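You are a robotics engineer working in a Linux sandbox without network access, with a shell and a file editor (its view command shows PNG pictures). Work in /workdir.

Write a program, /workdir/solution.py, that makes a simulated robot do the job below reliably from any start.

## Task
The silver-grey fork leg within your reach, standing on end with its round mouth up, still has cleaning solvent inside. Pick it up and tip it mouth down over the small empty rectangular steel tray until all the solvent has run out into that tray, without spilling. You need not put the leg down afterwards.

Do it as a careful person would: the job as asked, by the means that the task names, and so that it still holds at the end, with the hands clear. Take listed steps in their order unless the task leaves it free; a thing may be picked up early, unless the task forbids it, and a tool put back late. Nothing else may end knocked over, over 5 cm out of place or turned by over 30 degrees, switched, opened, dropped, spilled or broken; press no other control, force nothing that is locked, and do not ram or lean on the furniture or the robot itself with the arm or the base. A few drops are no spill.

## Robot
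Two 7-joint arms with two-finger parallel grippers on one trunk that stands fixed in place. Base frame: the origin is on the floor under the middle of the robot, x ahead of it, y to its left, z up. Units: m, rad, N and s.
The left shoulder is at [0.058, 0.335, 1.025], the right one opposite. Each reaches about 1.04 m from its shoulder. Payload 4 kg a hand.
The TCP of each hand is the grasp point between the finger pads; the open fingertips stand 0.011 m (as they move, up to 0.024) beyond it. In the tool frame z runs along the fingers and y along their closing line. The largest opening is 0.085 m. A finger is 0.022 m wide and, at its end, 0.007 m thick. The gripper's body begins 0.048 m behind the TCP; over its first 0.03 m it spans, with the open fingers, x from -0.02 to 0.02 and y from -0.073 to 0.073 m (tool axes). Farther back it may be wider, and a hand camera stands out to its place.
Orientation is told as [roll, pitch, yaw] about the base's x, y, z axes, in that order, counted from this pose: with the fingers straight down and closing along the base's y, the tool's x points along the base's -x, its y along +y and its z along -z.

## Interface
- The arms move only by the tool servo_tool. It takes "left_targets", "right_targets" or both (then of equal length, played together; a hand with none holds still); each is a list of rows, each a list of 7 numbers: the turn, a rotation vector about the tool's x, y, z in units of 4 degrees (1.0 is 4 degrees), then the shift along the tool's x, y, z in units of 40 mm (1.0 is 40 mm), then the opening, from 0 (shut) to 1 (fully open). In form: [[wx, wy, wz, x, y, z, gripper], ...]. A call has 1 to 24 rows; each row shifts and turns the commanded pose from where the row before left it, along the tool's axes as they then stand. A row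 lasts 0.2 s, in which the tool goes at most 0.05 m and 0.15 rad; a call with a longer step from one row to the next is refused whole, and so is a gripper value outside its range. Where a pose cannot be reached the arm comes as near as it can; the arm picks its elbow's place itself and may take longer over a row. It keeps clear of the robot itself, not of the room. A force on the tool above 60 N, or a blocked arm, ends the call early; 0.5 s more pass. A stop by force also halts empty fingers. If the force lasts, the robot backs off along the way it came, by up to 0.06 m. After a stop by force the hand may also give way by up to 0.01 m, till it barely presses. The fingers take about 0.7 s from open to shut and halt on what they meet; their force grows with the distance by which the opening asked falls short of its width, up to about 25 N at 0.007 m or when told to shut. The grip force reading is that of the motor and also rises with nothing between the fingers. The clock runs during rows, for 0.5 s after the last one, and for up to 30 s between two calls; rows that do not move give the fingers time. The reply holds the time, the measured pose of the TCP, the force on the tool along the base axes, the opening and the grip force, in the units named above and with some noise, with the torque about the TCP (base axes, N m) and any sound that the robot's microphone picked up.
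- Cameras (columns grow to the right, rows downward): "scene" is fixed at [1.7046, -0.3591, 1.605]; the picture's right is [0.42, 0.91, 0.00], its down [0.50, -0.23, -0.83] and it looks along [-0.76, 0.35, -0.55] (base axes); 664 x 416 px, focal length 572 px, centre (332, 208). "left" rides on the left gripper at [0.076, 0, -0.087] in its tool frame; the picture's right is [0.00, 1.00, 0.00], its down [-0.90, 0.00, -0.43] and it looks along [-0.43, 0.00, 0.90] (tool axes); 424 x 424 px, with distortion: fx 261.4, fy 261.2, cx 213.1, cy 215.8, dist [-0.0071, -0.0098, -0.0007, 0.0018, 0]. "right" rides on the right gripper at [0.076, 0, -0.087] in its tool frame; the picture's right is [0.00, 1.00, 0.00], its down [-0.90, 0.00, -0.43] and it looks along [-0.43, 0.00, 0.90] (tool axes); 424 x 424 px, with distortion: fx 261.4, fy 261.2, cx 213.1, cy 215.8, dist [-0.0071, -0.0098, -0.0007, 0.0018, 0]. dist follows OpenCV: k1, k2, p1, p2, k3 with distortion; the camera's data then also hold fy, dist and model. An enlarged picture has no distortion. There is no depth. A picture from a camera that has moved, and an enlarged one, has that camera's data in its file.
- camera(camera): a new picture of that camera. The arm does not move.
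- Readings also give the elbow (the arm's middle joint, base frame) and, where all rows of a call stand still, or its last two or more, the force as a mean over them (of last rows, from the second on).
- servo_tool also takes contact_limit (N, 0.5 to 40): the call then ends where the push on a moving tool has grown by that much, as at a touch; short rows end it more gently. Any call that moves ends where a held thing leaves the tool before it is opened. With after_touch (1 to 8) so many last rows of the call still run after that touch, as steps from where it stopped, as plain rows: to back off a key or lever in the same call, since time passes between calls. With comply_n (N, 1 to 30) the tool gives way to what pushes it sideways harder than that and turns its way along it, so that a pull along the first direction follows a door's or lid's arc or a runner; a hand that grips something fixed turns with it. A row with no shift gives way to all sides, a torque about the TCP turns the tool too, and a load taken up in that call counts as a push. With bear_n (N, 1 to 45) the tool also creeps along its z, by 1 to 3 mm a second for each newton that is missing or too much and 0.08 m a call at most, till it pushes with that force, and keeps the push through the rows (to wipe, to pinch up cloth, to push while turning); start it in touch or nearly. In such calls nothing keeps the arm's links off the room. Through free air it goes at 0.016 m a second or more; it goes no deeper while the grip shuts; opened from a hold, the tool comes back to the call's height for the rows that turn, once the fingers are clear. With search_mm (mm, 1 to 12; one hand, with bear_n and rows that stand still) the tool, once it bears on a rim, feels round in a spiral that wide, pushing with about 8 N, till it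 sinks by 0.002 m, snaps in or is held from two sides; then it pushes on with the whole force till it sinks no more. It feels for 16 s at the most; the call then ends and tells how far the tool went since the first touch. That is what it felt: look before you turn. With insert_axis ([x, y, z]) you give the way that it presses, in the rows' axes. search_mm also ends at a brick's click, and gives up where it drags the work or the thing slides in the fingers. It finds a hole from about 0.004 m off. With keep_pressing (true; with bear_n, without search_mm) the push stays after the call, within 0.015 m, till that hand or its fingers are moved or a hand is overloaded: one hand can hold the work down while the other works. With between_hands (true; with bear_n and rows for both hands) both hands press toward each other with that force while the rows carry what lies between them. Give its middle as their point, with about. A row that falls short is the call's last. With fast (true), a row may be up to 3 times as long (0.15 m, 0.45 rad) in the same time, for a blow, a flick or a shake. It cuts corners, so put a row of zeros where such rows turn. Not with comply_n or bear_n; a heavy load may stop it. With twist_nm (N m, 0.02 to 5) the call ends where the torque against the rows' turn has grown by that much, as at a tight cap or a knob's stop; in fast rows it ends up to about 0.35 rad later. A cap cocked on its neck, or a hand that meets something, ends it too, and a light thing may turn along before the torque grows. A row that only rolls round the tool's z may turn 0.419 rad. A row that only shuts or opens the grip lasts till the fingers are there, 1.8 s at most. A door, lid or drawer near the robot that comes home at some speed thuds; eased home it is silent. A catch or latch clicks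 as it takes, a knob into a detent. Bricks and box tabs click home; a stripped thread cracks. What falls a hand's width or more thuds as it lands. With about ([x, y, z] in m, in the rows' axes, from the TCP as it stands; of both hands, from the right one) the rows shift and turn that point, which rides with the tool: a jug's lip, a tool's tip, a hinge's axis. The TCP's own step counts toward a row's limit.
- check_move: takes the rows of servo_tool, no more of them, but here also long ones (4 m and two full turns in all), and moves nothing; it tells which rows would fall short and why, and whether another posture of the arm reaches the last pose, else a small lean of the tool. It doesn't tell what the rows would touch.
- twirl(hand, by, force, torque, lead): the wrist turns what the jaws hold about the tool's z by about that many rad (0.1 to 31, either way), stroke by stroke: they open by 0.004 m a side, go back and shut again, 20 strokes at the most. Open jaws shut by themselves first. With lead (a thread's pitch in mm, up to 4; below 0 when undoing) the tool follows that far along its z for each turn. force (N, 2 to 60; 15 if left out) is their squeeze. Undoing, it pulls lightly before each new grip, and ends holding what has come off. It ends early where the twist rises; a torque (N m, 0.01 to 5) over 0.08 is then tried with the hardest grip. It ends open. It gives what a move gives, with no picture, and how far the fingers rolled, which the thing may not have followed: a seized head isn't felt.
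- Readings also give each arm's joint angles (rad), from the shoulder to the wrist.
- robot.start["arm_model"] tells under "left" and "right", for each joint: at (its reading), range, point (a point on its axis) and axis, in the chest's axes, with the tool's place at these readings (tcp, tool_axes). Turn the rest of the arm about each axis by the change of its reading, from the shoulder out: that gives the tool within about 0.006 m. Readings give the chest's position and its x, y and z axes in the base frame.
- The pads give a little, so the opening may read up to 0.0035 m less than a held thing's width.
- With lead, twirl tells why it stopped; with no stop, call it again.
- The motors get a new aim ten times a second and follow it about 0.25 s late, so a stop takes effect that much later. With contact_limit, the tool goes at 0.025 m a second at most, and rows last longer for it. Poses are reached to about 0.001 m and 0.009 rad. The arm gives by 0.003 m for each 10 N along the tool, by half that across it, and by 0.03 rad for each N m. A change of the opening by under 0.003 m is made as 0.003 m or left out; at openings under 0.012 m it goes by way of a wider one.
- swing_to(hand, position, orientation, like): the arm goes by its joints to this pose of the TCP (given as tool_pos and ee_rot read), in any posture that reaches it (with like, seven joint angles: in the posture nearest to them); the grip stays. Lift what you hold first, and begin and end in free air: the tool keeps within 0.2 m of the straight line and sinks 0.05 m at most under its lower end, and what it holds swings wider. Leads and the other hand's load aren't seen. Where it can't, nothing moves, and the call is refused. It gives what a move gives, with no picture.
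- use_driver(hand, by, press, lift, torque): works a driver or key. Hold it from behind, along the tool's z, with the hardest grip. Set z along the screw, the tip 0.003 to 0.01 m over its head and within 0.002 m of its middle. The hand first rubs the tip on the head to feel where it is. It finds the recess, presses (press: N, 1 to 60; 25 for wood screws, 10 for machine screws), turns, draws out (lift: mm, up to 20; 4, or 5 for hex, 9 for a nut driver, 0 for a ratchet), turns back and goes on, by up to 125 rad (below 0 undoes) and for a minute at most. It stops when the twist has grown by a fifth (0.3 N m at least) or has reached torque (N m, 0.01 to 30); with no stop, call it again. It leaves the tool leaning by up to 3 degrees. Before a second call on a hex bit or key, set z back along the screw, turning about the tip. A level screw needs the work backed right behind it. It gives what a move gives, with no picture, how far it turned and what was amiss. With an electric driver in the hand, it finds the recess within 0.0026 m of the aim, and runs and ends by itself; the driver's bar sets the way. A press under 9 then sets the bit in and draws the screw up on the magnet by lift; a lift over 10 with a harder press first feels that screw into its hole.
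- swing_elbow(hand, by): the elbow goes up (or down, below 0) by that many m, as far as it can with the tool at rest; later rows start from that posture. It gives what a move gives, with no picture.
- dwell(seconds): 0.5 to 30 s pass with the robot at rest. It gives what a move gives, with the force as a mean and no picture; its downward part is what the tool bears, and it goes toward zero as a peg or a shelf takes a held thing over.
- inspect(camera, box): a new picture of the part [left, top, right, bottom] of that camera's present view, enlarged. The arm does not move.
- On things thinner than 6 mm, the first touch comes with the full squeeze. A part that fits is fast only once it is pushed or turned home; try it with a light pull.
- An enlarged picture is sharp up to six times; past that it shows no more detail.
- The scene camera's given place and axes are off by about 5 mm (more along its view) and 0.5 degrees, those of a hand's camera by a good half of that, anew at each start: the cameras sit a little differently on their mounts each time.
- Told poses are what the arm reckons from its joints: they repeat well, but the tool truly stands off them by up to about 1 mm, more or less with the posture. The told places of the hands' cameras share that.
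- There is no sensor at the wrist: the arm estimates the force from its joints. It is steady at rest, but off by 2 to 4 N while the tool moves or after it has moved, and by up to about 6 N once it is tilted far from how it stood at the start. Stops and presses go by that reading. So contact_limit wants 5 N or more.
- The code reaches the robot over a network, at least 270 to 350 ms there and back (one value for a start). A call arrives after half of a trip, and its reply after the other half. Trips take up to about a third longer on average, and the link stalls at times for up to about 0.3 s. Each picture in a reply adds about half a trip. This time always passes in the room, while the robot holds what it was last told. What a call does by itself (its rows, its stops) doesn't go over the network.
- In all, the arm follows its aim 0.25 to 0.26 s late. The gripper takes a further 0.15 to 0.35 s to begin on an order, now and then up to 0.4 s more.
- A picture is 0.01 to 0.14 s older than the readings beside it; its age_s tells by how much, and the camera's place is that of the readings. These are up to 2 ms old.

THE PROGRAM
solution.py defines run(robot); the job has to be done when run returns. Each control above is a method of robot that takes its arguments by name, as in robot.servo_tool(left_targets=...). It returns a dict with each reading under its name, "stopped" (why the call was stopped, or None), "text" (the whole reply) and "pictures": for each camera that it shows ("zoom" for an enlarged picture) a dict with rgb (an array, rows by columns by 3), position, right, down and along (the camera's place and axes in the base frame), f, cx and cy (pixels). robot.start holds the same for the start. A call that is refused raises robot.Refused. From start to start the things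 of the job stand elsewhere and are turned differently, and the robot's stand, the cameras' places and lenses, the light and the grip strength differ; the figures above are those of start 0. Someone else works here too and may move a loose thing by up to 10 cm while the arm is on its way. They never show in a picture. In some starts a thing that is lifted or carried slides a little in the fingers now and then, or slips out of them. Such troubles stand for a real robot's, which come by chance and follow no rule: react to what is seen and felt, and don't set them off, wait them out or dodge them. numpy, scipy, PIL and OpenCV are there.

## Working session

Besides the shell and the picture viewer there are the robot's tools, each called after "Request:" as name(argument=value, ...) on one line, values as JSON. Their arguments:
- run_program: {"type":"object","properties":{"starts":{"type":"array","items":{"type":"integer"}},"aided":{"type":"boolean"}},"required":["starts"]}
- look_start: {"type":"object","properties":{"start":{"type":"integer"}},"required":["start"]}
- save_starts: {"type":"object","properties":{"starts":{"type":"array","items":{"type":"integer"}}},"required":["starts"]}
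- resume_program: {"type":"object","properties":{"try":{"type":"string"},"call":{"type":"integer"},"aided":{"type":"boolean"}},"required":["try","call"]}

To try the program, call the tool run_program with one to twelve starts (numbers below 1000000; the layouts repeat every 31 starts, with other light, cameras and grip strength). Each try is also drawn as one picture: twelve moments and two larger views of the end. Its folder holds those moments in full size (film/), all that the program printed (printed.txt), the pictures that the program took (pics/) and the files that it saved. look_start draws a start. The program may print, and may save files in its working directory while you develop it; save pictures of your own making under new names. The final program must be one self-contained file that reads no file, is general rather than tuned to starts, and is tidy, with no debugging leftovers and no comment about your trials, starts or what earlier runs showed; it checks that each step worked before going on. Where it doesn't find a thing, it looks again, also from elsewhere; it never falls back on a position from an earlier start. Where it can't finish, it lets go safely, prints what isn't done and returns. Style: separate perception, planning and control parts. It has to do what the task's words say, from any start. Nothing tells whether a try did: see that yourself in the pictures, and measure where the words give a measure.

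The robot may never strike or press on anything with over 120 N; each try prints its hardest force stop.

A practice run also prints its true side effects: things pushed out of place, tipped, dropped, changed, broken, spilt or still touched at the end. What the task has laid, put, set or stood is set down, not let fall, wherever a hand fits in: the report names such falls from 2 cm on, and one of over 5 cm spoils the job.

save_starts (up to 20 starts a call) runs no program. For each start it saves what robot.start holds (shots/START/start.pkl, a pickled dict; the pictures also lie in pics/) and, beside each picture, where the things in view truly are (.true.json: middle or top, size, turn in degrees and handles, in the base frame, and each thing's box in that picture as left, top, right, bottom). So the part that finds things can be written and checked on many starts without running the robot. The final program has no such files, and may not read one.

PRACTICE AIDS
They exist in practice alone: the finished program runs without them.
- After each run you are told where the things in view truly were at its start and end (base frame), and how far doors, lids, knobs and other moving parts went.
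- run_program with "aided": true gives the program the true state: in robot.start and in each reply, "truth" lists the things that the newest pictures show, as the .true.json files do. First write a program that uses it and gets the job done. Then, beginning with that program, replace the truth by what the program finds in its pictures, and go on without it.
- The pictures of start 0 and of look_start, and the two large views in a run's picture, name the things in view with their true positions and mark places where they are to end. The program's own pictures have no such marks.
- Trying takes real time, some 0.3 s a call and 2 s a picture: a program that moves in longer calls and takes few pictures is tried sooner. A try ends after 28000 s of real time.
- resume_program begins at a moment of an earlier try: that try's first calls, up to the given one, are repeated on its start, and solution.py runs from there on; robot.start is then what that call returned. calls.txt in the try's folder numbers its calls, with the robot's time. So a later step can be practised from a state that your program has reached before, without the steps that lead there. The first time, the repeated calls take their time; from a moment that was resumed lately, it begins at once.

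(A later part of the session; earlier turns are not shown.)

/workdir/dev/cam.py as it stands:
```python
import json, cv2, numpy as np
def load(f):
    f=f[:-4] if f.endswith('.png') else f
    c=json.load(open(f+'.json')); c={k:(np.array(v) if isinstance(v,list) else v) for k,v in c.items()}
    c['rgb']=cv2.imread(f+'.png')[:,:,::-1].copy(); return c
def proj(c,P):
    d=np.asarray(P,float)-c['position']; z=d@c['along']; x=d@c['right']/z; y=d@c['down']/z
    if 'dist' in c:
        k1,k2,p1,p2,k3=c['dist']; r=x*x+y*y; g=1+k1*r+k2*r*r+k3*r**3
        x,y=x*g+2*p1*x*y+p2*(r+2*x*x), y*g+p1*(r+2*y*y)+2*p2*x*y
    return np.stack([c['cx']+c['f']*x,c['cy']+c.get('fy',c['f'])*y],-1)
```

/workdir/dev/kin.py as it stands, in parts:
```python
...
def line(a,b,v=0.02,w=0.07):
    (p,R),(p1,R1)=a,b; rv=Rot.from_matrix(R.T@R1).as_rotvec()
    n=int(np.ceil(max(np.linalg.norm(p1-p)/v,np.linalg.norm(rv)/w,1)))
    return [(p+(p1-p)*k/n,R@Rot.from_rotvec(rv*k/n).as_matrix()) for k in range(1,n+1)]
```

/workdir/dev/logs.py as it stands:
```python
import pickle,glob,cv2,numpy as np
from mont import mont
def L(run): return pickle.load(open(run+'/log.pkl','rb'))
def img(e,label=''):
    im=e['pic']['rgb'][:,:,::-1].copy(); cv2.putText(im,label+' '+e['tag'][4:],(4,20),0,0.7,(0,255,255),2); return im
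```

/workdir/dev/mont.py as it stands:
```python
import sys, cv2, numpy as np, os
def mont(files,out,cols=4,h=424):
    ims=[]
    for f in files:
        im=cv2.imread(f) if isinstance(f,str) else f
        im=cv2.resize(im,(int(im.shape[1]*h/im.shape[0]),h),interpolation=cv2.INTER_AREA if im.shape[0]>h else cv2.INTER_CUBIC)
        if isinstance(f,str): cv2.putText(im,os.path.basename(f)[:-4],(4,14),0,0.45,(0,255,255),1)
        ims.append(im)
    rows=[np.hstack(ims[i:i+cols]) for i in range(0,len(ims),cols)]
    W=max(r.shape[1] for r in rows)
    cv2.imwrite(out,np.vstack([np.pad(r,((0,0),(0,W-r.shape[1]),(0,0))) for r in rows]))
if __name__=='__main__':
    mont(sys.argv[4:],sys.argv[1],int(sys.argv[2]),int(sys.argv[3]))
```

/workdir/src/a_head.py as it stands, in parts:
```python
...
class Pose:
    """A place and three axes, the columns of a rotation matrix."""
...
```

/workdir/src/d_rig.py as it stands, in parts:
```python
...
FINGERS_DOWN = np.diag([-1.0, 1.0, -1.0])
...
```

View /workdir/pics/m1.png

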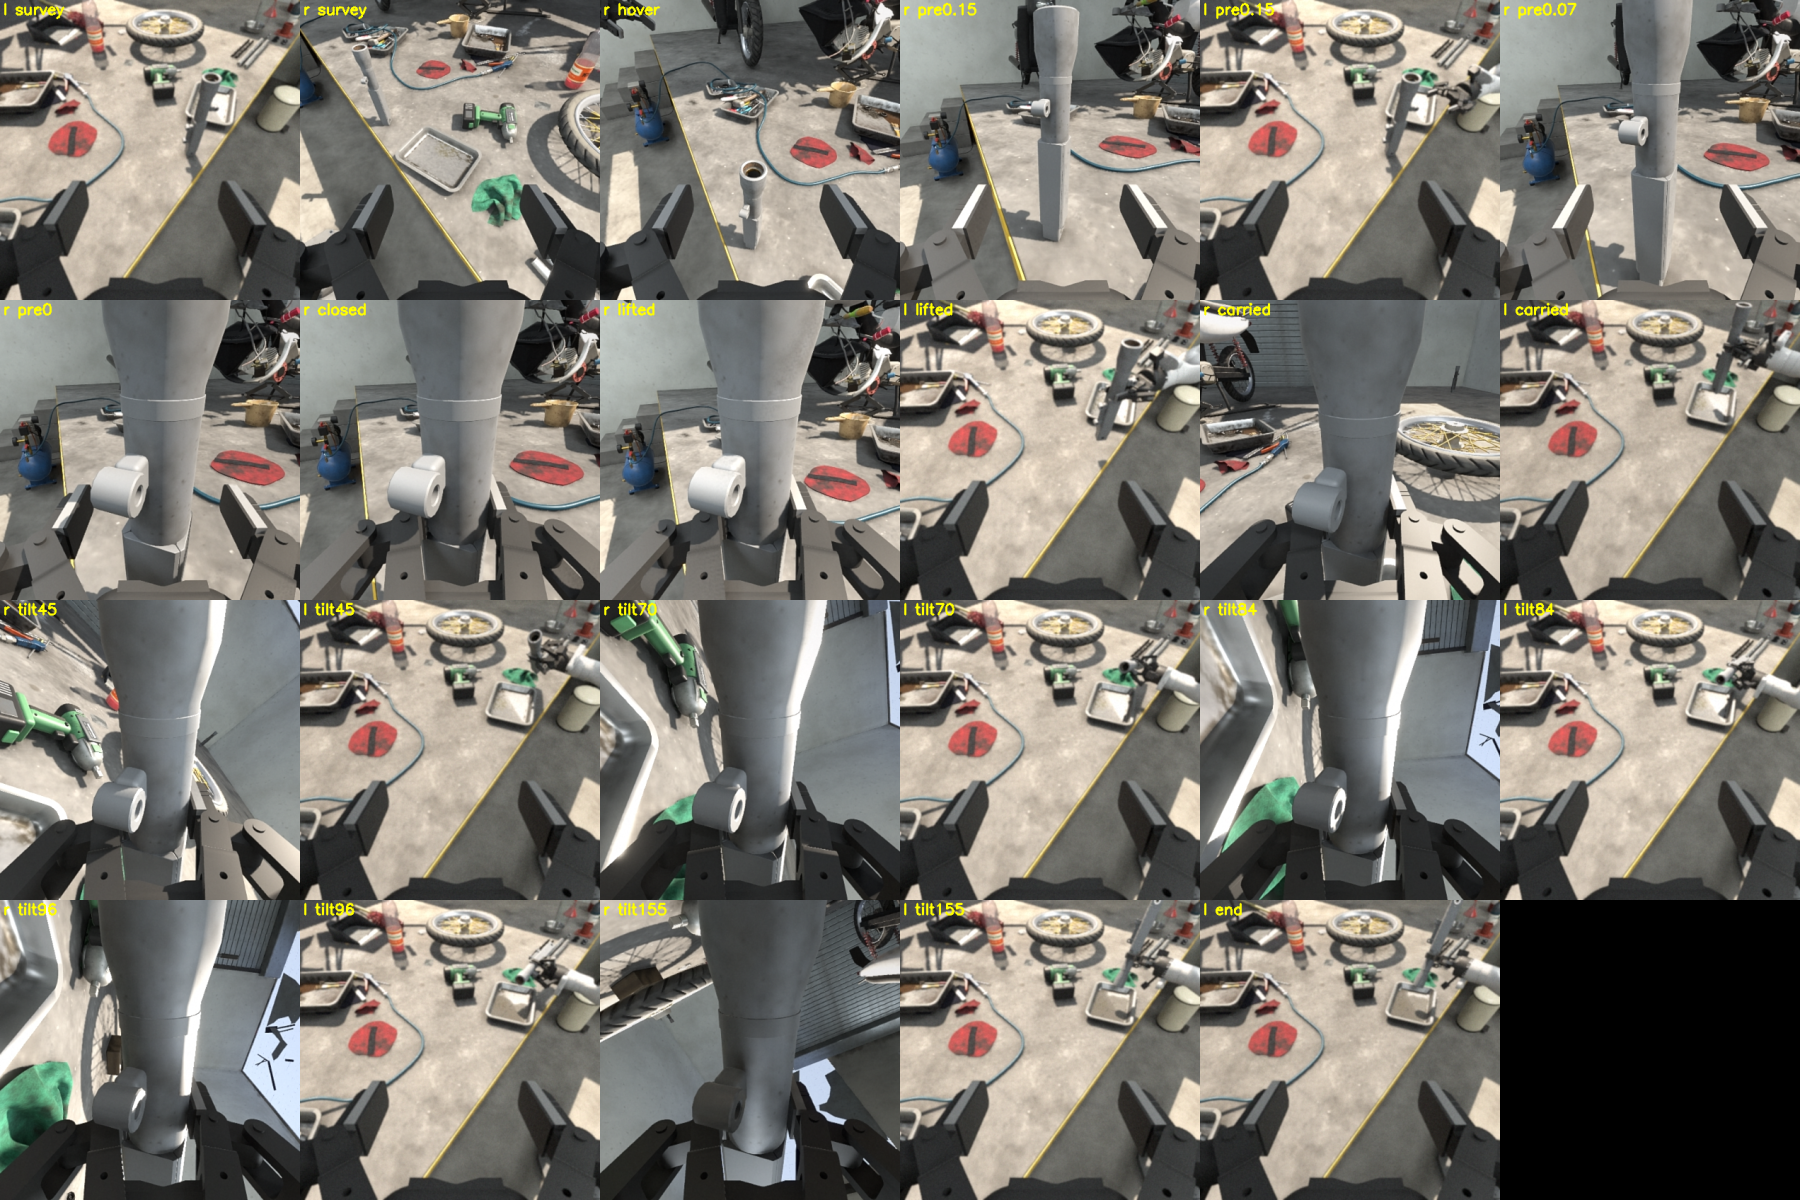

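Request:
run_program(starts=[13,14,15,16,17,18,19,31,32,35,36,37], aided=true)

```text
start 13: the program ran to its end; ended at 84 s after 50 calls; force stops 0; side effects: none; picture: runs/007_start13/film.png
truly, at the start (base frame, m): fork leg middle [0.912, 0.184, 0.912], turned 97.0 degrees; small steel tray middle [0.82, -0.047, 0.766], turned -9.0 degrees
truly, at the end (base frame, m): fork leg middle [0.841, 0.035, 0.992], turned -160.0 degrees; small steel tray middle [0.82, -0.047, 0.766], turned -9.0 degrees; wrench battery release key middle [1.013, -0.106, 0.783], turned to -0.0 degrees (shut 0.0, open 12.0); wrench battery middle [1.042, -0.06, 0.784], turned -133.0 degrees; wrench trigger middle [1.105, -0.152, 0.783], slid to -0.0 (shut 0.0, open 0.007); wrench direction switch middle [1.133, -0.147, 0.783], slid to 0.0 (shut 0.0, open 0.003); impact wrench middle [1.113, -0.15, 0.783], turned -133.0 degrees; wrench anvil middle [1.084, -0.264, 0.781], turned to 0.0 degrees (shut 0.0, open 360.0)
truly, parts that move: wrench battery release key turns from 0 (shut) to 12 (open) degrees: -0 at the start, -0 to -0 on the way, -0 at the end; wrench trigger slides from 0 (shut) to 7 (open) mm: -0 at the start, -0 to -0 on the way, -0 at the end; wrench direction switch slides from 0 (shut) to 3 (open) mm: 0 at the start, 0 to 0 on the way, 0 at the end; wrench anvil turns from 0 (shut) to 360 (open) degrees: 0 at the start, 0 to 0 on the way, 0 at the end
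left ease 0.79 posture err 0.03;

start 14: the program ran to its end; ended at 97 s after 50 calls; force stops 0; side effects: none; picture: runs/007_start14/film.png
truly, at the start (base frame, m): fork leg middle [0.83, 0.13, 0.912], turned 57.0 degrees; small steel tray middle [0.812, -0.083, 0.766], turned -93.0 degrees
truly, at the end (base frame, m): fork leg middle [0.822, -0.171, 1.003], turned -28.0 degrees; small steel tray middle [0.812, -0.083, 0.766], turned -93.0 degrees; wrench battery release key middle [1.013, -0.156, 0.783], turned to -0.0 degrees (shut 0.0, open 12.0); wrench battery middle [1.042, -0.11, 0.784], turned -133.0 degrees; wrench trigger middle [1.105, -0.202, 0.783], slid to -0.0 (shut 0.0, open 0.007); wrench anvil middle [1.084, -0.314, 0.781], turned to 0.0 degrees (shut 0.0, open 360.0); wrench direction switch middle [1.133, -0.197, 0.783], slid to 0.0 (shut 0.0, open 0.003); impact wrench middle [1.113, -0.2, 0.783], turned -133.0 degrees; green cloth middle [0.887, -0.456, 0.762], its own corners [[0.796, -0.48, 0.751], [0.874, -0.532, 0.751], [0.941, -0.422, 0.751], [0.783, -0.425, 0.751]], 46% lying open
truly, parts that move: wrench battery release key turns from 0 (shut) to 12 (open) degrees: -0 at the start, -0 to -0 on the way, -0 at the end; wrench trigger slides from 0 (shut) to 7 (open) mm: -0 at the start, -0 to -0 on the way, -0 at the end; wrench anvil turns from 0 (shut) to 360 (open) degrees: 0 at the start, 0 to 0 on the way, 0 at the end; wrench direction switch slides from 0 (shut) to 3 (open) mm: 0 at the start, 0 to 0 on the way, 0 at the end
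right ease 0.82 posture err 0.08;

start 15: the program ran to its end; ended at 91 s after 50 calls; force stops 0; side effects: none; picture: runs/007_start15/film.png
truly, at the start (base frame, m): fork leg middle [0.886, 0.232, 0.912], turned 16.0 degrees; small steel tray middle [0.804, -0.072, 0.766], turned -156.0 degrees
truly, at the end (base frame, m): fork leg middle [0.832, 0.006, 0.993], turned -66.0 degrees; small steel tray middle [0.804, -0.072, 0.766], turned -156.0 degrees; wrench battery middle [1.042, -0.109, 0.784], turned -133.0 degrees; wrench battery release key middle [1.013, -0.156, 0.783], turned to -0.0 degrees (shut 0.0, open 12.0); wrench trigger middle [1.105, -0.202, 0.783], slid to -0.0 (shut 0.0, open 0.007); impact wrench middle [1.113, -0.2, 0.783], turned -133.0 degrees; wrench anvil middle [1.084, -0.314, 0.781], turned to 0.0 degrees (shut 0.0, open 360.0)
truly, parts that move: wrench battery release key turns from 0 (shut) to 12 (open) degrees: -0 at the start, -0 to -0 on the way, -0 at the end; wrench trigger slides from 0 (shut) to 7 (open) mm: -0 at the start, -0 to -0 on the way, -0 at the end; wrench anvil turns from 0 (shut) to 360 (open) degrees: 0 at the start, 0 to 0 on the way, 0 at the end; wrench direction switch slides from 0 (shut) to 3 (open) mm: 0 at the start, 0 to 0 on the way, 0 at the end
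left ease 0.82 posture err 0.01;

start 16: the program ran to its end; ended at 93 s after 50 calls; force stops 0; side effects: none; picture: runs/007_start16/film.png
truly, at the start (base frame, m): fork leg middle [0.881, 0.095, 0.912], turned -61.0 degrees; small steel tray middle [0.756, -0.238, 0.766], turned -80.0 degrees
truly, at the end (base frame, m): fork leg middle [0.808, -0.172, 0.994], turned -7.0 degrees; small steel tray middle [0.756, -0.238, 0.766], turned -80.0 degrees; wrench battery release key middle [0.963, -0.156, 0.783], turned to -0.0 degrees (shut 0.0, open 12.0); wrench battery middle [0.992, -0.11, 0.784], turned -133.0 degrees; wrench trigger middle [1.055, -0.202, 0.783], slid to -0.0 (shut 0.0, open 0.007); wrench anvil middle [1.034, -0.314, 0.781], turned to 0.0 degrees (shut 0.0, open 360.0); wrench direction switch middle [1.083, -0.197, 0.783], slid to 0.0 (shut 0.0, open 0.003); green cloth middle [0.837, -0.456, 0.762], its own corners [[0.746, -0.48, 0.751], [0.824, -0.532, 0.751], [0.891, -0.422, 0.751], [0.733, -0.425, 0.751]], 46% lying open; impact wrench middle [1.063, -0.2, 0.783], turned -133.0 degrees
truly, parts that move: wrench battery release key turns from 0 (shut) to 12 (open) degrees: -0 at the start, -0 to -0 on the way, -0 at the end; wrench trigger slides from 0 (shut) to 7 (open) mm: -0 at the start, -0 to -0 on the way, -0 at the end; wrench anvil turns from 0 (shut) to 360 (open) degrees: 0 at the start, 0 to 0 on the way, 0 at the end; wrench direction switch slides from 0 (shut) to 3 (open) mm: 0 at the start, 0 to 0 on the way, 0 at the end
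left ease 0.47 posture err 0.08;

start 17: the program ran to its end; ended at 87 s after 50 calls; force stops 0; side effects: none; picture: runs/007_start17/film.png
truly, at the start (base frame, m): fork leg middle [0.821, 0.133, 0.912], turned 56.0 degrees; small steel tray middle [0.749, -0.088, 0.766], turned 67.0 degrees
truly, at the end (base frame, m): fork leg middle [0.778, -0.009, 0.992], turned -129.0 degrees; small steel tray middle [0.749, -0.088, 0.766], turned 67.0 degrees; wrench battery release key middle [0.963, -0.106, 0.783], turned to -0.0 degrees (shut 0.0, open 12.0); wrench battery middle [0.992, -0.06, 0.784], turned -133.0 degrees; wrench trigger middle [1.055, -0.152, 0.783], slid to -0.0 (shut 0.0, open 0.007); impact wrench middle [1.063, -0.15, 0.783], turned -133.0 degrees; wrench anvil middle [1.034, -0.264, 0.781], turned to 0.0 degrees (shut 0.0, open 360.0); green cloth middle [0.837, -0.406, 0.762], its own corners [[0.746, -0.43, 0.751], [0.824, -0.482, 0.751], [0.891, -0.372, 0.751], [0.733, -0.375, 0.751]], 46% lying open
truly, parts that move: wrench battery release key turns from 0 (shut) to 12 (open) degrees: -0 at the start, -0 to -0 on the way, -0 at the end; wrench trigger slides from 0 (shut) to 7 (open) mm: -0 at the start, -0 to -0 on the way, -0 at the end; wrench anvil turns from 0 (shut) to 360 (open) degrees: 0 at the start, 0 to 0 on the way, 0 at the end; wrench direction switch slides from 0 (shut) to 3 (open) mm: 0 at the start, 0 to 0 on the way, 0 at the end
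left ease 1.00 posture err 0.05;

start 18: the program ran to its end; ended at 87 s after 50 calls; force stops 0; side effects: none; picture: runs/007_start18/film.png
truly, at the start (base frame, m): fork leg middle [0.772, 0.226, 0.912], turned 55.0 degrees; small steel tray middle [0.746, -0.137, 0.766], turned 169.0 degrees
truly, at the end (base frame, m): fork leg middle [0.781, -0.061, 0.99], turned -132.0 degrees; small steel tray middle [0.746, -0.137, 0.766], turned 169.0 degrees; wrench battery release key middle [0.963, -0.156, 0.783], turned to -0.0 degrees (shut 0.0, open 12.0); wrench battery middle [0.992, -0.11, 0.784], turned -133.0 degrees; wrench trigger middle [1.055, -0.202, 0.783], slid to -0.0 (shut 0.0, open 0.007); impact wrench middle [1.063, -0.2, 0.783], turned -133.0 degrees; wrench anvil middle [1.034, -0.314, 0.781], turned to 0.0 degrees (shut 0.0, open 360.0); green cloth middle [0.837, -0.456, 0.762], its own corners [[0.746, -0.48, 0.751], [0.824, -0.532, 0.751], [0.891, -0.422, 0.751], [0.733, -0.425, 0.751]], 46% lying open
truly, parts that move: wrench battery release key turns from 0 (shut) to 12 (open) degrees: -0 at the start, -0 to -0 on the way, -0 at the end; wrench trigger slides from 0 (shut) to 7 (open) mm: -0 at the start, -0 to -0 on the way, -0 at the end; wrench anvil turns from 0 (shut) to 360 (open) degrees: 0 at the start, 0 to 0 on the way, 0 at the end; wrench direction switch slides from 0 (shut) to 3 (open) mm: 0 at the start, 0 to 0 on the way, 0 at the end
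left ease 1.00 posture err 0.05;

start 19: the program ran to its end; ended at 93 s after 51 calls; force stops 0; side effects: none; picture: runs/007_start19/film.png
truly, at the start (base frame, m): fork leg middle [0.85, 0.311, 0.912], turned 170.0 degrees; small steel tray middle [0.748, -0.234, 0.766], turned 97.0 degrees
truly, at the end (base frame, m): fork leg middle [0.804, -0.172, 0.991], turned 137.0 degrees; small steel tray middle [0.748, -0.234, 0.766], turned 97.0 degrees; wrench battery release key middle [0.963, -0.206, 0.783], turned to -0.0 degrees (shut 0.0, open 12.0); wrench battery middle [0.992, -0.16, 0.784], turned -133.0 degrees; wrench trigger middle [1.055, -0.252, 0.783], slid to -0.0 (shut 0.0, open 0.007); wrench direction switch middle [1.083, -0.247, 0.783], slid to 0.0 (shut 0.0, open 0.003); wrench anvil middle [1.034, -0.364, 0.781], turned to 0.0 degrees (shut 0.0, open 360.0); impact wrench middle [1.063, -0.25, 0.783], turned -133.0 degrees; green cloth middle [0.837, -0.506, 0.762], its own corners [[0.746, -0.53, 0.751], [0.824, -0.582, 0.751], [0.891, -0.472, 0.751], [0.733, -0.475, 0.751]], 46% lying open
truly, parts that move: wrench battery release key turns from 0 (shut) to 12 (open) degrees: -0 at the start, -0 to -0 on the way, -0 at the end; wrench trigger slides from 0 (shut) to 7 (open) mm: -0 at the start, -0 to -0 on the way, -0 at the end; wrench anvil turns from 0 (shut) to 360 (open) degrees: 0 at the start, 0 to 0 on the way, 0 at the end; wrench direction switch slides from 0 (shut) to 3 (open) mm: 0 at the start, 0 to 0 on the way, 0 at the end
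left ease 0.46 posture err 0.08;

start 31: the program ran to its end; ended at 95 s after 50 calls; force stops 0; side effects: none; picture: runs/007_start31/film.png
truly, at the start (base frame, m): fork leg middle [0.809, 0.332, 0.912], turned 178.0 degrees; small steel tray middle [0.842, -0.092, 0.766], turned 20.0 degrees
truly, at the end (base frame, m): fork leg middle [0.865, -0.01, 0.995], turned -163.0 degrees; small steel tray middle [0.842, -0.092, 0.766], turned 20.0 degrees; wrench battery release key middle [1.063, -0.156, 0.783], turned to -0.0 degrees (shut 0.0, open 12.0); wrench battery middle [1.092, -0.11, 0.784], turned -133.0 degrees; wrench trigger middle [1.155, -0.202, 0.783], slid to -0.0 (shut 0.0, open 0.007); wrench direction switch middle [1.183, -0.197, 0.783], slid to 0.0 (shut 0.0, open 0.003); impact wrench middle [1.163, -0.2, 0.783], turned -133.0 degrees; wrench anvil middle [1.134, -0.314, 0.781], turned to 0.0 degrees (shut 0.0, open 360.0)
truly, parts that move: wrench battery release key turns from 0 (shut) to 12 (open) degrees: -0 at the start, -0 to -0 on the way, -0 at the end; wrench trigger slides from 0 (shut) to 7 (open) mm: -0 at the start, -0 to -0 on the way, -0 at the end; wrench direction switch slides from 0 (shut) to 3 (open) mm: 0 at the start, 0 to 0 on the way, 0 at the end; wrench anvil turns from 0 (shut) to 360 (open) degrees: 0 at the start, 0 to 0 on the way, 0 at the end
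left ease 0.50 posture err 0.04;

start 32: the program ran to its end; ended at 89 s after 50 calls; force stops 0; side effects: none; picture: runs/007_start32/film.png
truly, at the start (base frame, m): fork leg middle [0.768, 0.254, 0.912], turned -7.0 degrees; small steel tray middle [0.751, -0.203, 0.766], turned 97.0 degrees
truly, at the end (base frame, m): fork leg middle [0.791, -0.128, 0.992], turned -53.0 degrees; small steel tray middle [0.751, -0.203, 0.766], turned 97.0 degrees; wrench battery release key middle [0.963, -0.206, 0.783], turned to -0.0 degrees (shut 0.0, open 12.0); wrench battery middle [0.992, -0.159, 0.784], turned -133.0 degrees; wrench trigger middle [1.055, -0.252, 0.783], slid to -0.0 (shut 0.0, open 0.007); impact wrench middle [1.063, -0.25, 0.783], turned -133.0 degrees; wrench anvil middle [1.034, -0.364, 0.781], turned to 0.0 degrees (shut 0.0, open 360.0); green cloth middle [0.837, -0.505, 0.762], its own corners [[0.746, -0.53, 0.751], [0.824, -0.582, 0.751], [0.891, -0.472, 0.751], [0.733, -0.475, 0.751]], 46% lying open
truly, parts that move: wrench battery release key turns from 0 (shut) to 12 (open) degrees: -0 at the start, -0 to -0 on the way, -0 at the end; wrench trigger slides from 0 (shut) to 7 (open) mm: -0 at the start, -0 to -0 on the way, -0 at the end; wrench anvil turns from 0 (shut) to 360 (open) degrees: 0 at the start, 0 to 0 on the way, 0 at the end; wrench direction switch slides from 0 (shut) to 3 (open) mm: 0 at the start, 0 to 0 on the way, 0 at the end
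left ease 0.47 posture err 0.01;

start 35: the program ran to its end; ended at 95 s after 50 calls; force stops 0; side effects: none; picture: runs/007_start35/film.png
truly, at the start (base frame, m): fork leg middle [0.726, 0.232, 0.912], turned -173.0 degrees; small steel tray middle [0.812, -0.185, 0.766], turned 159.0 degrees
truly, at the end (base frame, m): fork leg middle [0.81, -0.273, 1.002], turned -148.0 degrees; small steel tray middle [0.812, -0.185, 0.766], turned 159.0 degrees; wrench battery release key middle [1.013, -0.156, 0.783], turned to -0.0 degrees (shut 0.0, open 12.0); green cloth middle [0.887, -0.455, 0.762], its own corners [[0.796, -0.48, 0.751], [0.874, -0.532, 0.751], [0.941, -0.422, 0.751], [0.783, -0.425, 0.751]], 46% lying open; wrench battery middle [1.042, -0.109, 0.784], turned -133.0 degrees; wrench anvil middle [1.084, -0.314, 0.781], turned to 0.0 degrees (shut 0.0, open 360.0); wrench trigger middle [1.105, -0.202, 0.783], slid to -0.0 (shut 0.0, open 0.007); wrench direction switch middle [1.133, -0.197, 0.783], slid to 0.0 (shut 0.0, open 0.003); impact wrench middle [1.113, -0.2, 0.783], turned -133.0 degrees
truly, parts that move: wrench battery release key turns from 0 (shut) to 12 (open) degrees: -0 at the start, -0 to -0 on the way, -0 at the end; wrench trigger slides from 0 (shut) to 7 (open) mm: -0 at the start, -0 to -0 on the way, -0 at the end; wrench anvil turns from 0 (shut) to 360 (open) degrees: 0 at the start, 0 to 0 on the way, 0 at the end; wrench direction switch slides from 0 (shut) to 3 (open) mm: 0 at the start, 0 to 0 on the way, 0 at the end
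right ease 0.84 posture err 0.02;

start 36: the program ran to its end; ended at 87 s after 50 calls; force stops 0; side effects: none; picture: runs/007_start36/film.png
truly, at the start (base frame, m): fork leg middle [0.825, 0.408, 0.912], turned 55.0 degrees; small steel tray middle [0.791, -0.031, 0.766], turned 81.0 degrees
truly, at the end (base frame, m): fork leg middle [0.815, 0.052, 0.998], turned -85.0 degrees; small steel tray middle [0.791, -0.031, 0.766], turned 81.0 degrees; wrench battery release key middle [1.013, -0.106, 0.783], turned to -0.0 degrees (shut 0.0, open 12.0); wrench battery middle [1.042, -0.06, 0.784], turned -133.0 degrees; wrench trigger middle [1.105, -0.152, 0.783], slid to -0.0 (shut 0.0, open 0.007); wrench direction switch middle [1.133, -0.147, 0.783], slid to 0.0 (shut 0.0, open 0.003); impact wrench middle [1.113, -0.15, 0.783], turned -133.0 degrees; wrench anvil middle [1.084, -0.264, 0.781], turned to 0.0 degrees (shut 0.0, open 360.0)
truly, parts that move: wrench battery release key turns from 0 (shut) to 12 (open) degrees: -0 at the start, -0 to -0 on the way, -0 at the end; wrench trigger slides from 0 (shut) to 7 (open) mm: -0 at the start, -0 to -0 on the way, -0 at the end; wrench direction switch slides from 0 (shut) to 3 (open) mm: 0 at the start, 0 to 0 on the way, 0 at the end; wrench anvil turns from 0 (shut) to 360 (open) degrees: 0 at the start, 0 to 0 on the way, 0 at the end
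left ease 1.00 posture err 0.02;

start 37: the program ran to its end; ended at 92 s after 50 calls; force stops 0; side effects: none; picture: runs/007_start37/film.png
truly, at the start (base frame, m): fork leg middle [0.761, 0.106, 0.912], turned -156.0 degrees; small steel tray middle [0.827, -0.132, 0.766], turned -3.0 degrees
truly, at the end (base frame, m): fork leg middle [0.834, -0.215, 0.993], turned -143.0 degrees; small steel tray middle [0.827, -0.132, 0.766], turned -3.0 degrees; wrench battery release key middle [1.013, -0.156, 0.783], turned to -0.0 degrees (shut 0.0, open 12.0); wrench battery middle [1.042, -0.11, 0.784], turned -133.0 degrees; wrench trigger middle [1.105, -0.202, 0.783], slid to -0.0 (shut 0.0, open 0.007); green cloth middle [0.887, -0.456, 0.762], its own corners [[0.796, -0.48, 0.751], [0.874, -0.532, 0.751], [0.941, -0.422, 0.751], [0.783, -0.425, 0.751]], 46% lying open; wrench anvil middle [1.084, -0.314, 0.781], turned to 0.0 degrees (shut 0.0, open 360.0); impact wrench middle [1.113, -0.2, 0.783], turned -133.0 degrees
truly, parts that move: wrench battery release key turns from 0 (shut) to 12 (open) degrees: -0 at the start, -0 to -0 on the way, -0 at the end; wrench trigger slides from 0 (shut) to 7 (open) mm: -0 at the start, -0 to -0 on the way, -0 at the end; wrench anvil turns from 0 (shut) to 360 (open) degrees: 0 at the start, 0 to 0 on the way, 0 at the end; wrench direction switch slides from 0 (shut) to 3 (open) mm: 0 at the start, 0 to 0 on the way, 0 at the end
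right ease 1.00 posture err 0.01;
```

```bash
cd /workdir/dev; cat ../src/a_head.py ../src/c_plan.py ../src/d_rig.py > base_only.py; cat > inhand.py <<'EOF'
import pickle,glob,numpy as np
from base_only import *
def tool(read,h): return Pose(np.array(read[h+'_tool_pos']),Rotation.from_euler('xyz',read[h+'_ee_rot']).as_matrix()@FINGERS_DOWN)
if __name__=='__main__':
  for run in sorted(glob.glob('../runs/00[67]_*')):
    log=pickle.load(open(run+'/log.pkl','rb'))
    h=[e['name'] for e in log if e['tag']=='cam closed'][0]
    s=run.split('_')[-1]+' '+h[0]
    for e in log:
        if e['name']==h and e['tag'][4:] in('closed','lifted','carried','tilt45','tilt70','tilt84','tilt96','tilt155'):
            t=e['truth']['fork leg']; T=tool(e['read'],h); c=T.axes.T@(np.array(t['centre'])-T.pos)*1000
            s+=' |%4.0f%4.0f%4.0f'%tuple(c)
    print(s)
  print(t)
EOF
python inhand.py
```

```text
start10 l | -35   1  -1 | -47   1   4 | -46   1  -5 | -47  -0  -5 | -47   0  -5 | -46  -0  -5 | -47   0  -4 | -47   1  -5
start11 r | -35  -2   3 | -36  -2   2 | -35  -1   3 | -34  -1   3 | -35  -1   4 | -34  -0   6 | -34  -0   7 | -33   2   5
start12 l | -34  -0  -1 | -34  -0  -1 | -34  -0  -0 | -33   0   0 | -34   1   0 | -34   0   0 | -34  -1   0 | -34   0   0
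start2 l | -35   0   3 | -35  -0   4 | -39  -0   3 | -40   1   3 | -40  -0   2 | -39  -0   3 | -40  -0   3 | -40  -2   3
start3 r | -35   1   3 | -35  -0   4 | -42   1   3 | -41   1   4 | -41   0   4 | -42  -0   3 | -41  -0   3 | -41   0   3
start9 l | -35   0   0 | -48  -0   1 | -47  -1   1 | -47  -1   3 | -48  -0   1 | -48   0   2 | -47   0   1 | -44  -0   1
start13 l | -35  -0   4 | -35   0   3 | -35  -0   3 | -36  -0   3 | -37  -0  -0 | -36   1  -0 | -36   1  -0 | -35   2   0
start14 r | -35   0   2 | -46   1  -1 | -46  -0  -0 | -46   1  -0 | -47   2   0 | -48   1   0 | -47  -0  -1 | -48  -0   1
start15 l | -35   0   4 | -35   0   4 | -35   2   4 | -34  -0   5 | -36  -0   5 | -35  -0   5 | -36  -0   5 | -34  -0   4
start16 l | -35   0  -1 | -35   0  -0 | -35  -0  -1 | -35  -1  -1 | -35  -0  -1 | -37  -0  -1 | -36  -0  -0 | -36  -1  -0
start17 l | -35  -0   4 | -35   0   4 | -36   0   4 | -36   0   4 | -36   0   3 | -38   0   2 | -39   0   3 | -35  -0   1
start18 l | -35   0   4 | -35   0   4 | -35   0   4 | -35   1   3 | -34  -0   3 | -35   1   3 | -35   1   3 | -34   0   4
start19 l | -35  -0  -1 | -35   0   0 | -35  -0  -0 | -35   1  -0 | -36  -1   0 | -35  -0   5 | -33   0   3 | -33   0   3
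start31 l | -35  -0   3 | -35   0   2 | -37   1   2 | -37   2   0 | -37   1  -0 | -40   1  -1 | -39   1  -1 | -39   0  -1
start32 l | -35   0   3 | -36  -1   3 | -35  -1   3 | -36  -0   2 | -36  -1   3 | -36   0   3 | -37   1   3 | -35   1   3
start35 r | -35  -0   2 | -40  -0   2 | -42  -0   2 | -46  -0  -1 | -46  -0  -1 | -45  -0  -1 | -46  -0  -1 | -46   0  -1
start36 l | -35   0   3 | -35  -0   3 | -41  -0   3 | -41  -0   2 | -42   0   3 | -42   0   2 | -41   1   3 | -42  -1   3
start37 r | -35  -1   4 | -36  -1   3 | -35  -0   3 | -35  -1   3 | -35  -1   3 | -35  -0   4 | -35  -1   4 | -35  -0   3
{'name': 'fork leg', 'centre': [0.834, -0.215, 0.993], 'size': [0.049, 0.088, 0.324], 'yaw': -143.0, 'tilt': 155, 'foot_top_z': [0.825, 1.16]}
```

```bash
cd /workdir/dev; python -c "
from logs import *
ims=[]
for run in sorted(glob.glob('../runs/00[67]_*'))[:9]:
    log=L(run)
    ims+=[img(e,run.split('start')[-1]+e['name'][0]) for e in log if e['tag']=='cam survey' and e['name']!='scene']
mont(ims,'../pics/m1.png',5,400)
"
```

```text
(no output)
```

View /workdir/pics/m1.png

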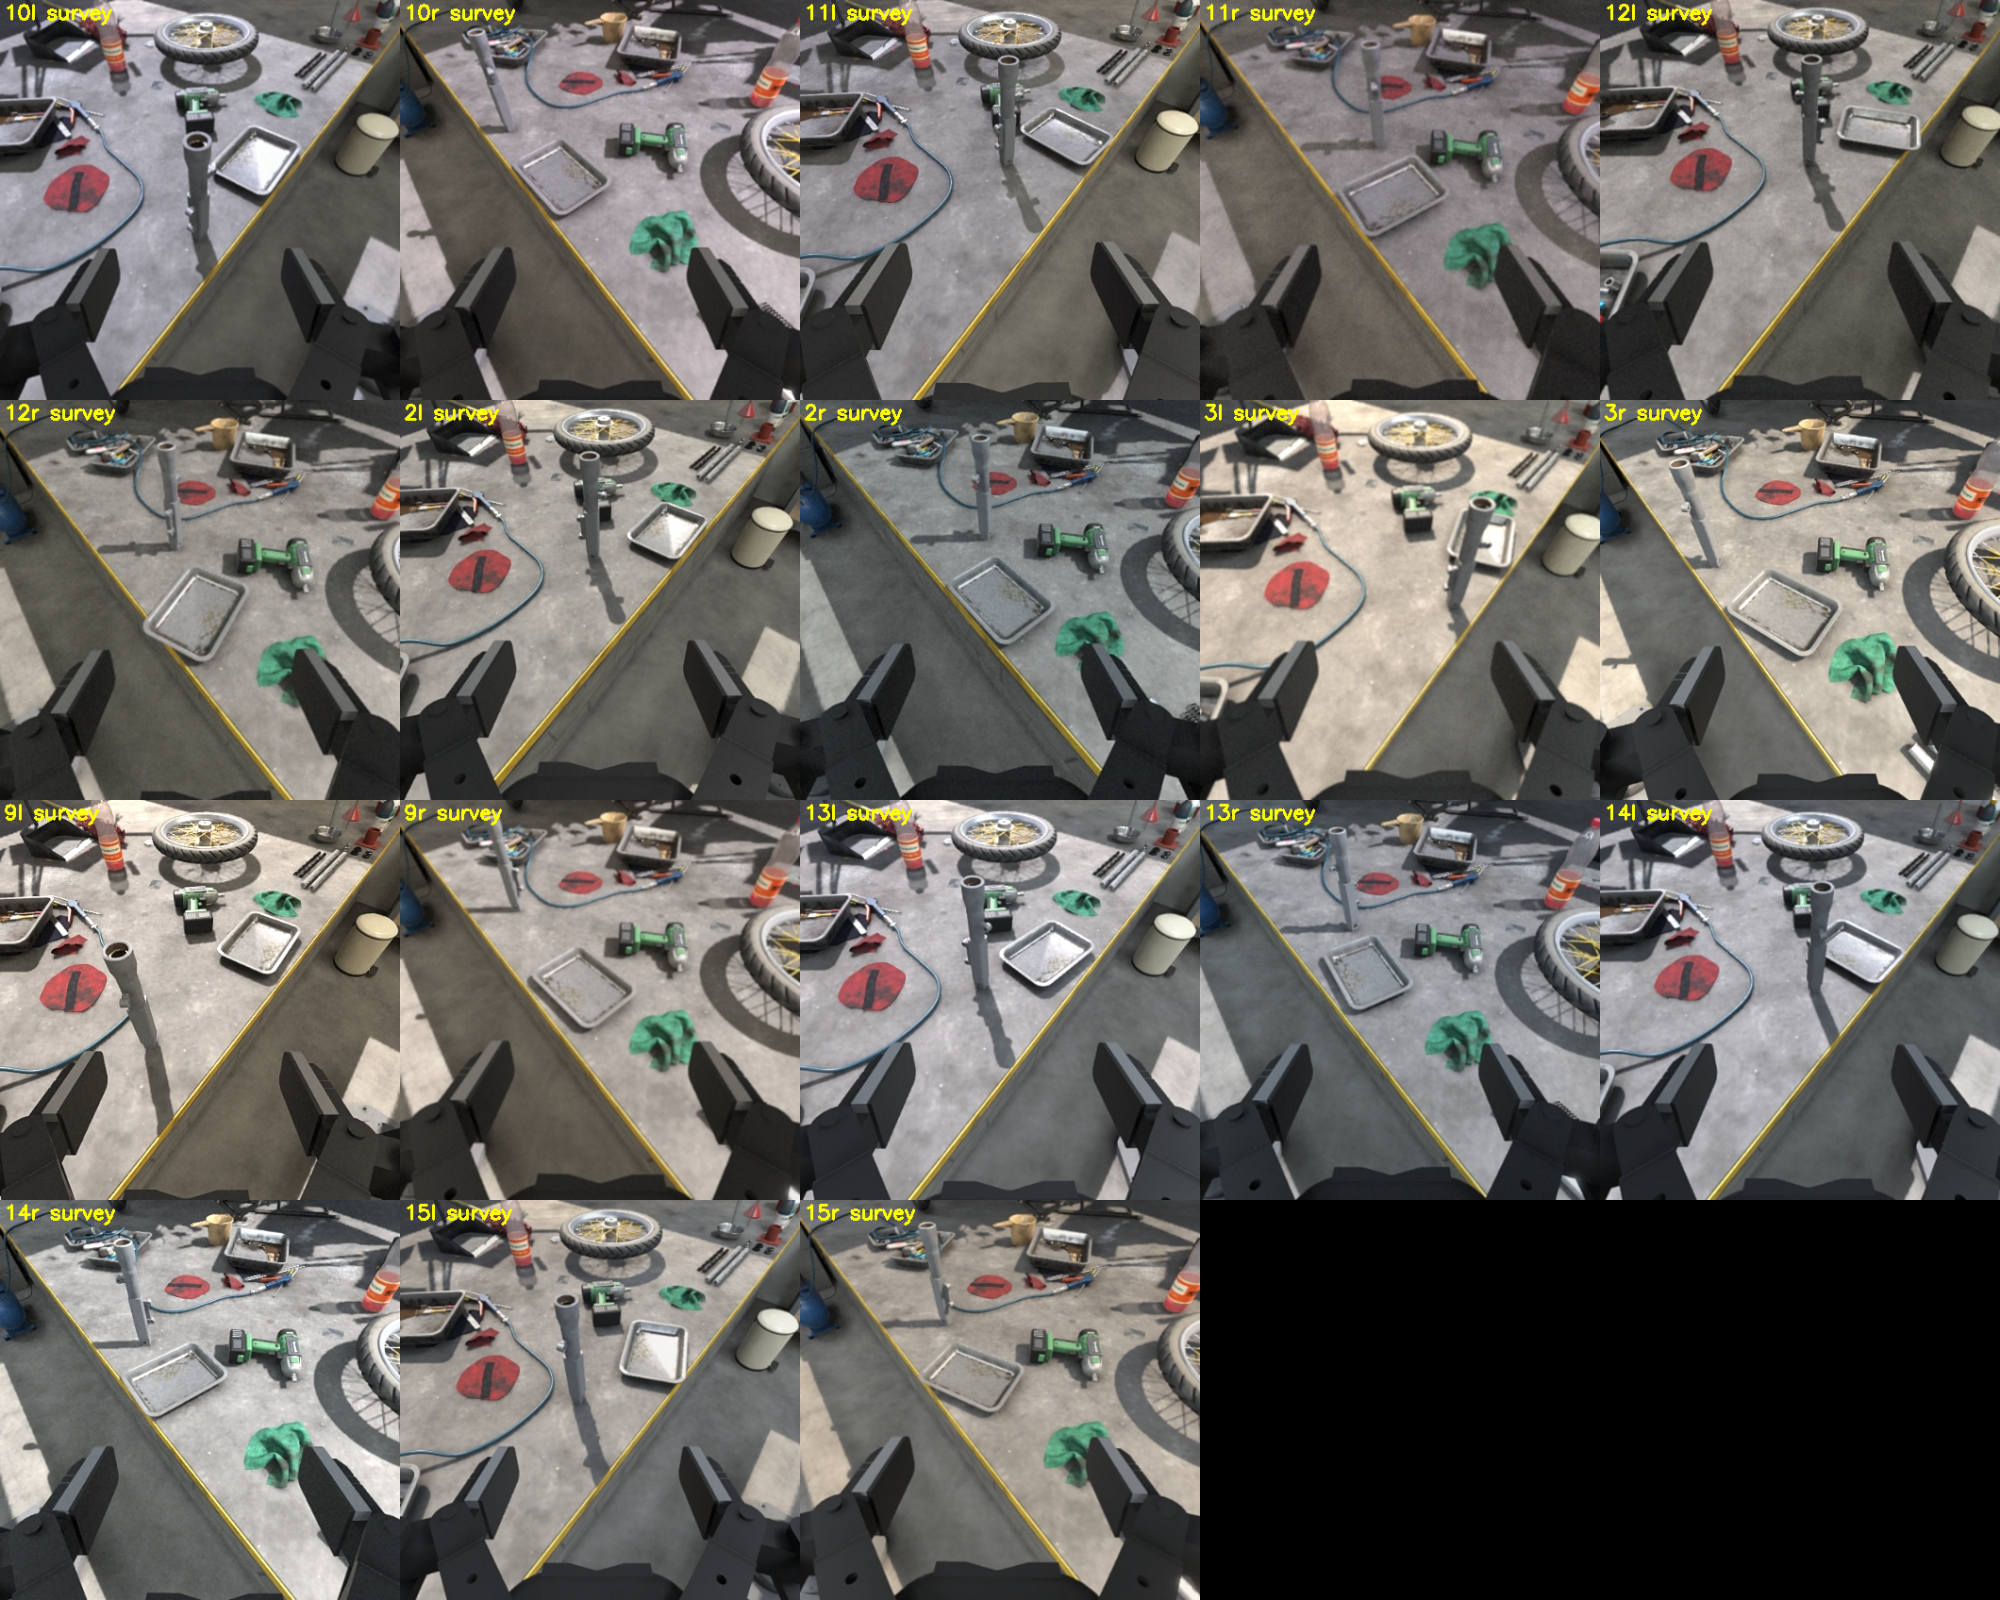

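```bash
cd /workdir/dev; cat > geo.py <<'EOF'
from logs import *
from cam import proj
def P(e): 
    return {k:(np.array(v) if isinstance(v,list) else v) for k,v in e['pic'].items()}
runs=sorted(glob.glob('../runs/00[67]_*'))
out=[]
acc={0.783:[],0.765:[],0.752:[]}
for run in runs:
    log=L(run)
    for e in log:
        if e['tag']=='cam survey' and e['name']!='scene':
            t=e['truth']['small steel tray']; y=np.radians(t['yaw']); c=P(e)
            u,v=np.meshgrid(np.arange(-130,131)/1000,np.arange(-170,171)/1000)
            for z in acc:
                pts=np.stack([t['centre'][0]+u*np.cos(y)-v*np.sin(y),t['centre'][1]+u*np.sin(y)+v*np.cos(y),0*u+z],-1)
                m=proj(c,pts).astype(np.float32)
                acc[z].append(cv2.remap(c['rgb'][:,:,::-1],m[...,0]-0.5,m[...,1]-0.5,cv2.INTER_CUBIC))
ims=[]
for z in acc:
    A=np.array(acc[z]).astype(np.float32)
    ims.append(cv2.normalize(A.mean(0),None,0,255,cv2.NORM_MINMAX).astype(np.uint8))
    G=[]
    for a in A:
        g=cv2.GaussianBlur(np.log(a.mean(2)+15),(0,0),1); gx,gy=cv2.Sobel(g,-1,1,0),cv2.Sobel(g,-1,0,1); m=gx*gx+gy*gy; G.append((gx*gx-gy*gy)/(m+0.03))
    G=np.mean(G,0); ims.append(cv2.cvtColor(np.clip(np.abs(G)*300,0,255).astype(np.uint8),cv2.COLOR_GRAY2BGR))
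    px=G[110:230].mean(0); px=(px[130:]+px[130::-1])/2; py=-G[:,90:170].mean(1); py=(py[170:]+py[170::-1])/2
    print(z,'x',{i:round(float(px[i]),2) for i in range(66,116,2)}); print('   y',{i:round(float(py[i]),2) for i in range(104,154,2)})
mont(ims+acc[0.783][:6],'../pics/m1.png',6,420)
print(P(e).keys())
EOF
python geo.py
```

```text
0.783 x {66: 0.26, 68: 0.22, 70: 0.21, 72: 0.2, 74: 0.21, 76: 0.23, 78: 0.28, 80: 0.31, 82: 0.35, 84: 0.39, 86: 0.49, 88: 0.53, 90: 0.5, 92: 0.49, 94: 0.48, 96: 0.45, 98: 0.41, 100: 0.45, 102: 0.5, 104: 0.51, 106: 0.46, 108: 0.37, 110: 0.31, 112: 0.24, 114: 0.18}
   y {104: 0.19, 106: 0.16, 108: 0.16, 110: 0.18, 112: 0.21, 114: 0.23, 116: 0.29, 118: 0.31, 120: 0.33, 122: 0.38, 124: 0.42, 126: 0.49, 128: 0.52, 130: 0.48, 132: 0.42, 134: 0.37, 136: 0.36, 138: 0.42, 140: 0.46, 142: 0.49, 144: 0.41, 146: 0.34, 148: 0.28, 150: 0.23, 152: 0.2}
0.765 x {66: 0.26, 68: 0.33, 70: 0.39, 72: 0.44, 74: 0.47, 76: 0.47, 78: 0.47, 80: 0.44, 82: 0.43, 84: 0.43, 86: 0.45, 88: 0.48, 90: 0.52, 92: 0.48, 94: 0.48, 96: 0.46, 98: 0.5, 100: 0.5, 102: 0.44, 104: 0.39, 106: 0.41, 108: 0.39, 110: 0.4, 112: 0.35, 114: 0.34}
   y {104: 0.31, 106: 0.35, 108: 0.41, 110: 0.42, 112: 0.43, 114: 0.4, 116: 0.39, 118: 0.35, 120: 0.34, 122: 0.42, 124: 0.45, 126: 0.4, 128: 0.44, 130: 0.44, 132: 0.44, 134: 0.46, 136: 0.47, 138: 0.48, 140: 0.46, 142: 0.41, 144: 0.34, 146: 0.3, 148: 0.31, 150: 0.33, 152: 0.3}
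0.752 x {66: 0.2, 68: 0.28, 70: 0.34, 72: 0.38, 74: 0.46, 76: 0.5, 78: 0.57, 80: 0.62, 82: 0.62, 84: 0.63, 86: 0.56, 88: 0.49, 90: 0.48, 92: 0.49, 94: 0.48, 96: 0.46, 98: 0.42, 100: 0.38, 102: 0.39, 104: 0.39, 106: 0.41, 108: 0.42, 110: 0.39, 112: 0.38, 114: 0.4}
   y {104: 0.29, 106: 0.39, 108: 0.45, 110: 0.51, 112: 0.48, 114: 0.54, 116: 0.59, 118: 0.62, 120: 0.64, 122: 0.65, 124: 0.58, 126: 0.51, 128: 0.37, 130: 0.34, 132: 0.34, 134: 0.36, 136: 0.38, 138: 0.39, 140: 0.37, 142: 0.33, 144: 0.33, 146: 0.33, 148: 0.32, 150: 0.32, 152: 0.28}
dict_keys(['position', 'right', 'down', 'along', 'f', 'cx', 'cy', 'fy', 'dist', 'model', 'age_s', 'rgb'])
```

View /workdir/pics/m1.png

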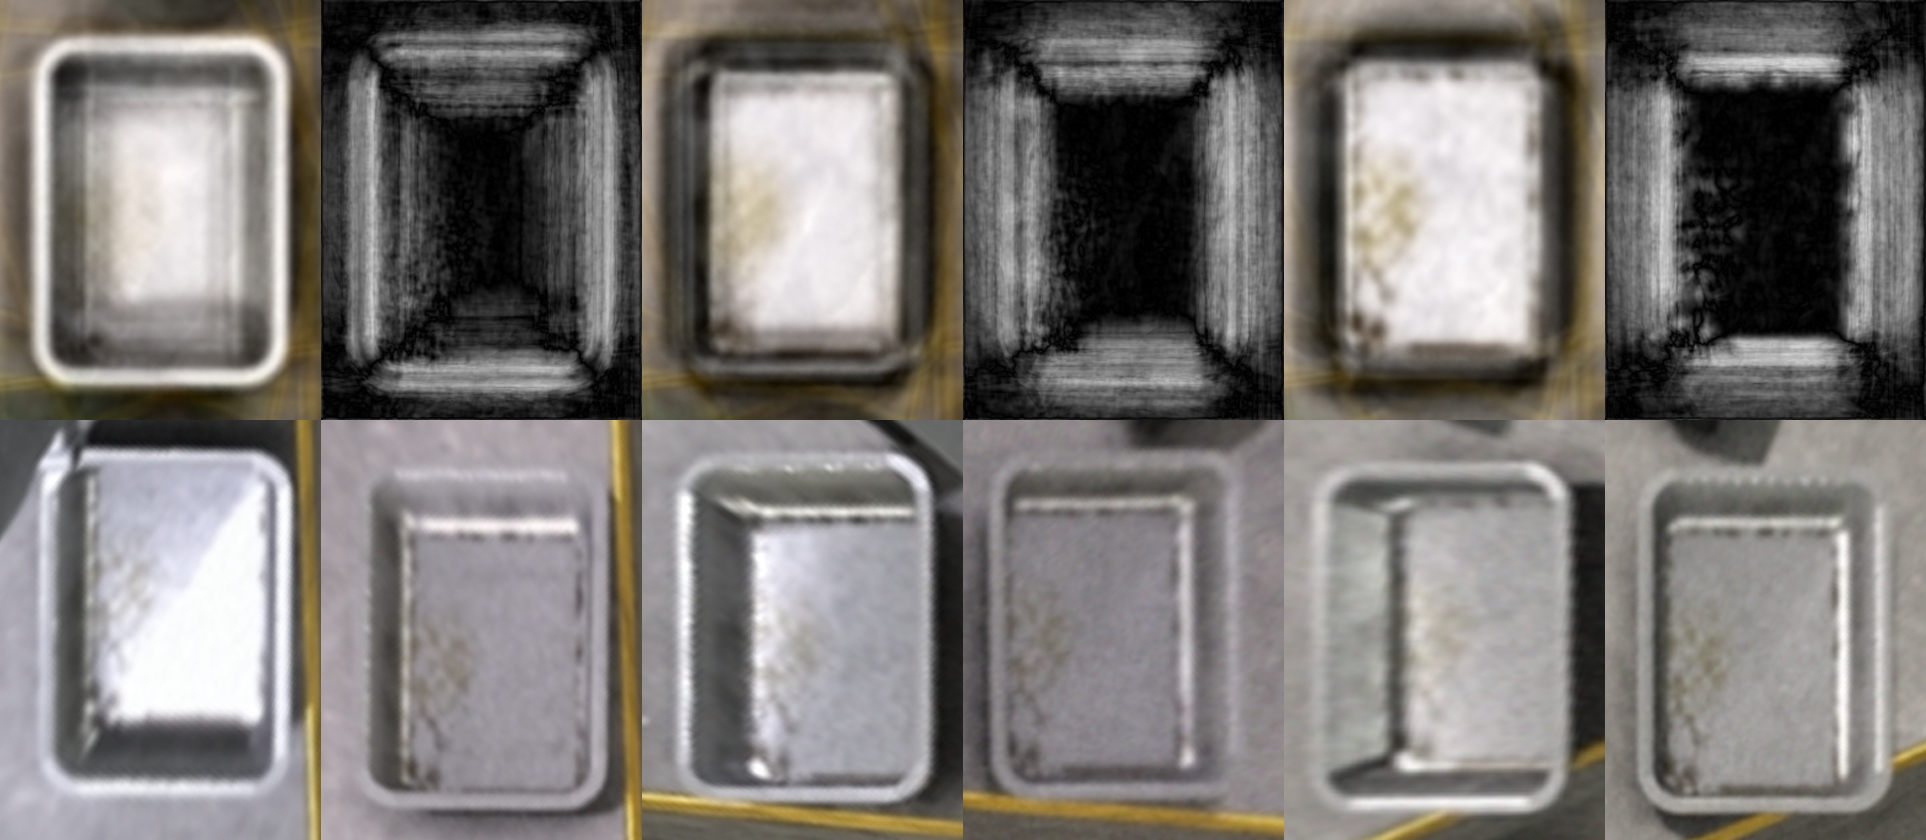

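```bash
cd /workdir/dev; cat > geo2.py <<'EOF'
from logs import *
from cam import proj
def P(e): return {k:(np.array(v) if isinstance(v,list) else v) for k,v in e['pic'].items()}
def foot(t):
    y=np.radians(t['yaw']); return np.array([t['centre'][0]-0.003*np.sin(y),t['centre'][1]+0.003*np.cos(y),0.75])
if __name__=='__main__':
  runs=sorted(glob.glob('../runs/00[67]_*')); ims=[];acc=[]
  for run in runs:
    log=L(run)
    h=[e['name'] for e in log if e['tag']=='cam closed'][0]
    for e in log:
        if e['tag']=='cam pre0.15' and e['name']==h:
            c=P(e); f=foot(e['truth']['fork leg']); d=f-c['position']; d[2]=0; D=np.linalg.norm(d); d/=D; s=np.array([d[1],-d[0],0])
            u,v=np.meshgrid(np.arange(-100,101)/2000,np.arange(680,-20,-1)/2000)
            pts=f+u[...,None]*s+v[...,None]*np.array([0,0,1.]); m=proj(c,pts).astype(np.float32)
            im=cv2.remap(c['rgb'][:,:,::-1],m[...,0]-0.5,m[...,1]-0.5,cv2.INTER_CUBIC); ims.append(im)
  for im in ims:
    for z in range(0,341,20): cv2.line(im,(0,680-2*z),(12 if z%100 else 25,680-2*z),(0,255,255),1)
    cv2.line(im,(100,0),(100,20),(0,255,255),1)
  mont(ims,'../pics/m1.png',9,700)
EOF
python geo2.py
```

```text
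(no output)
```

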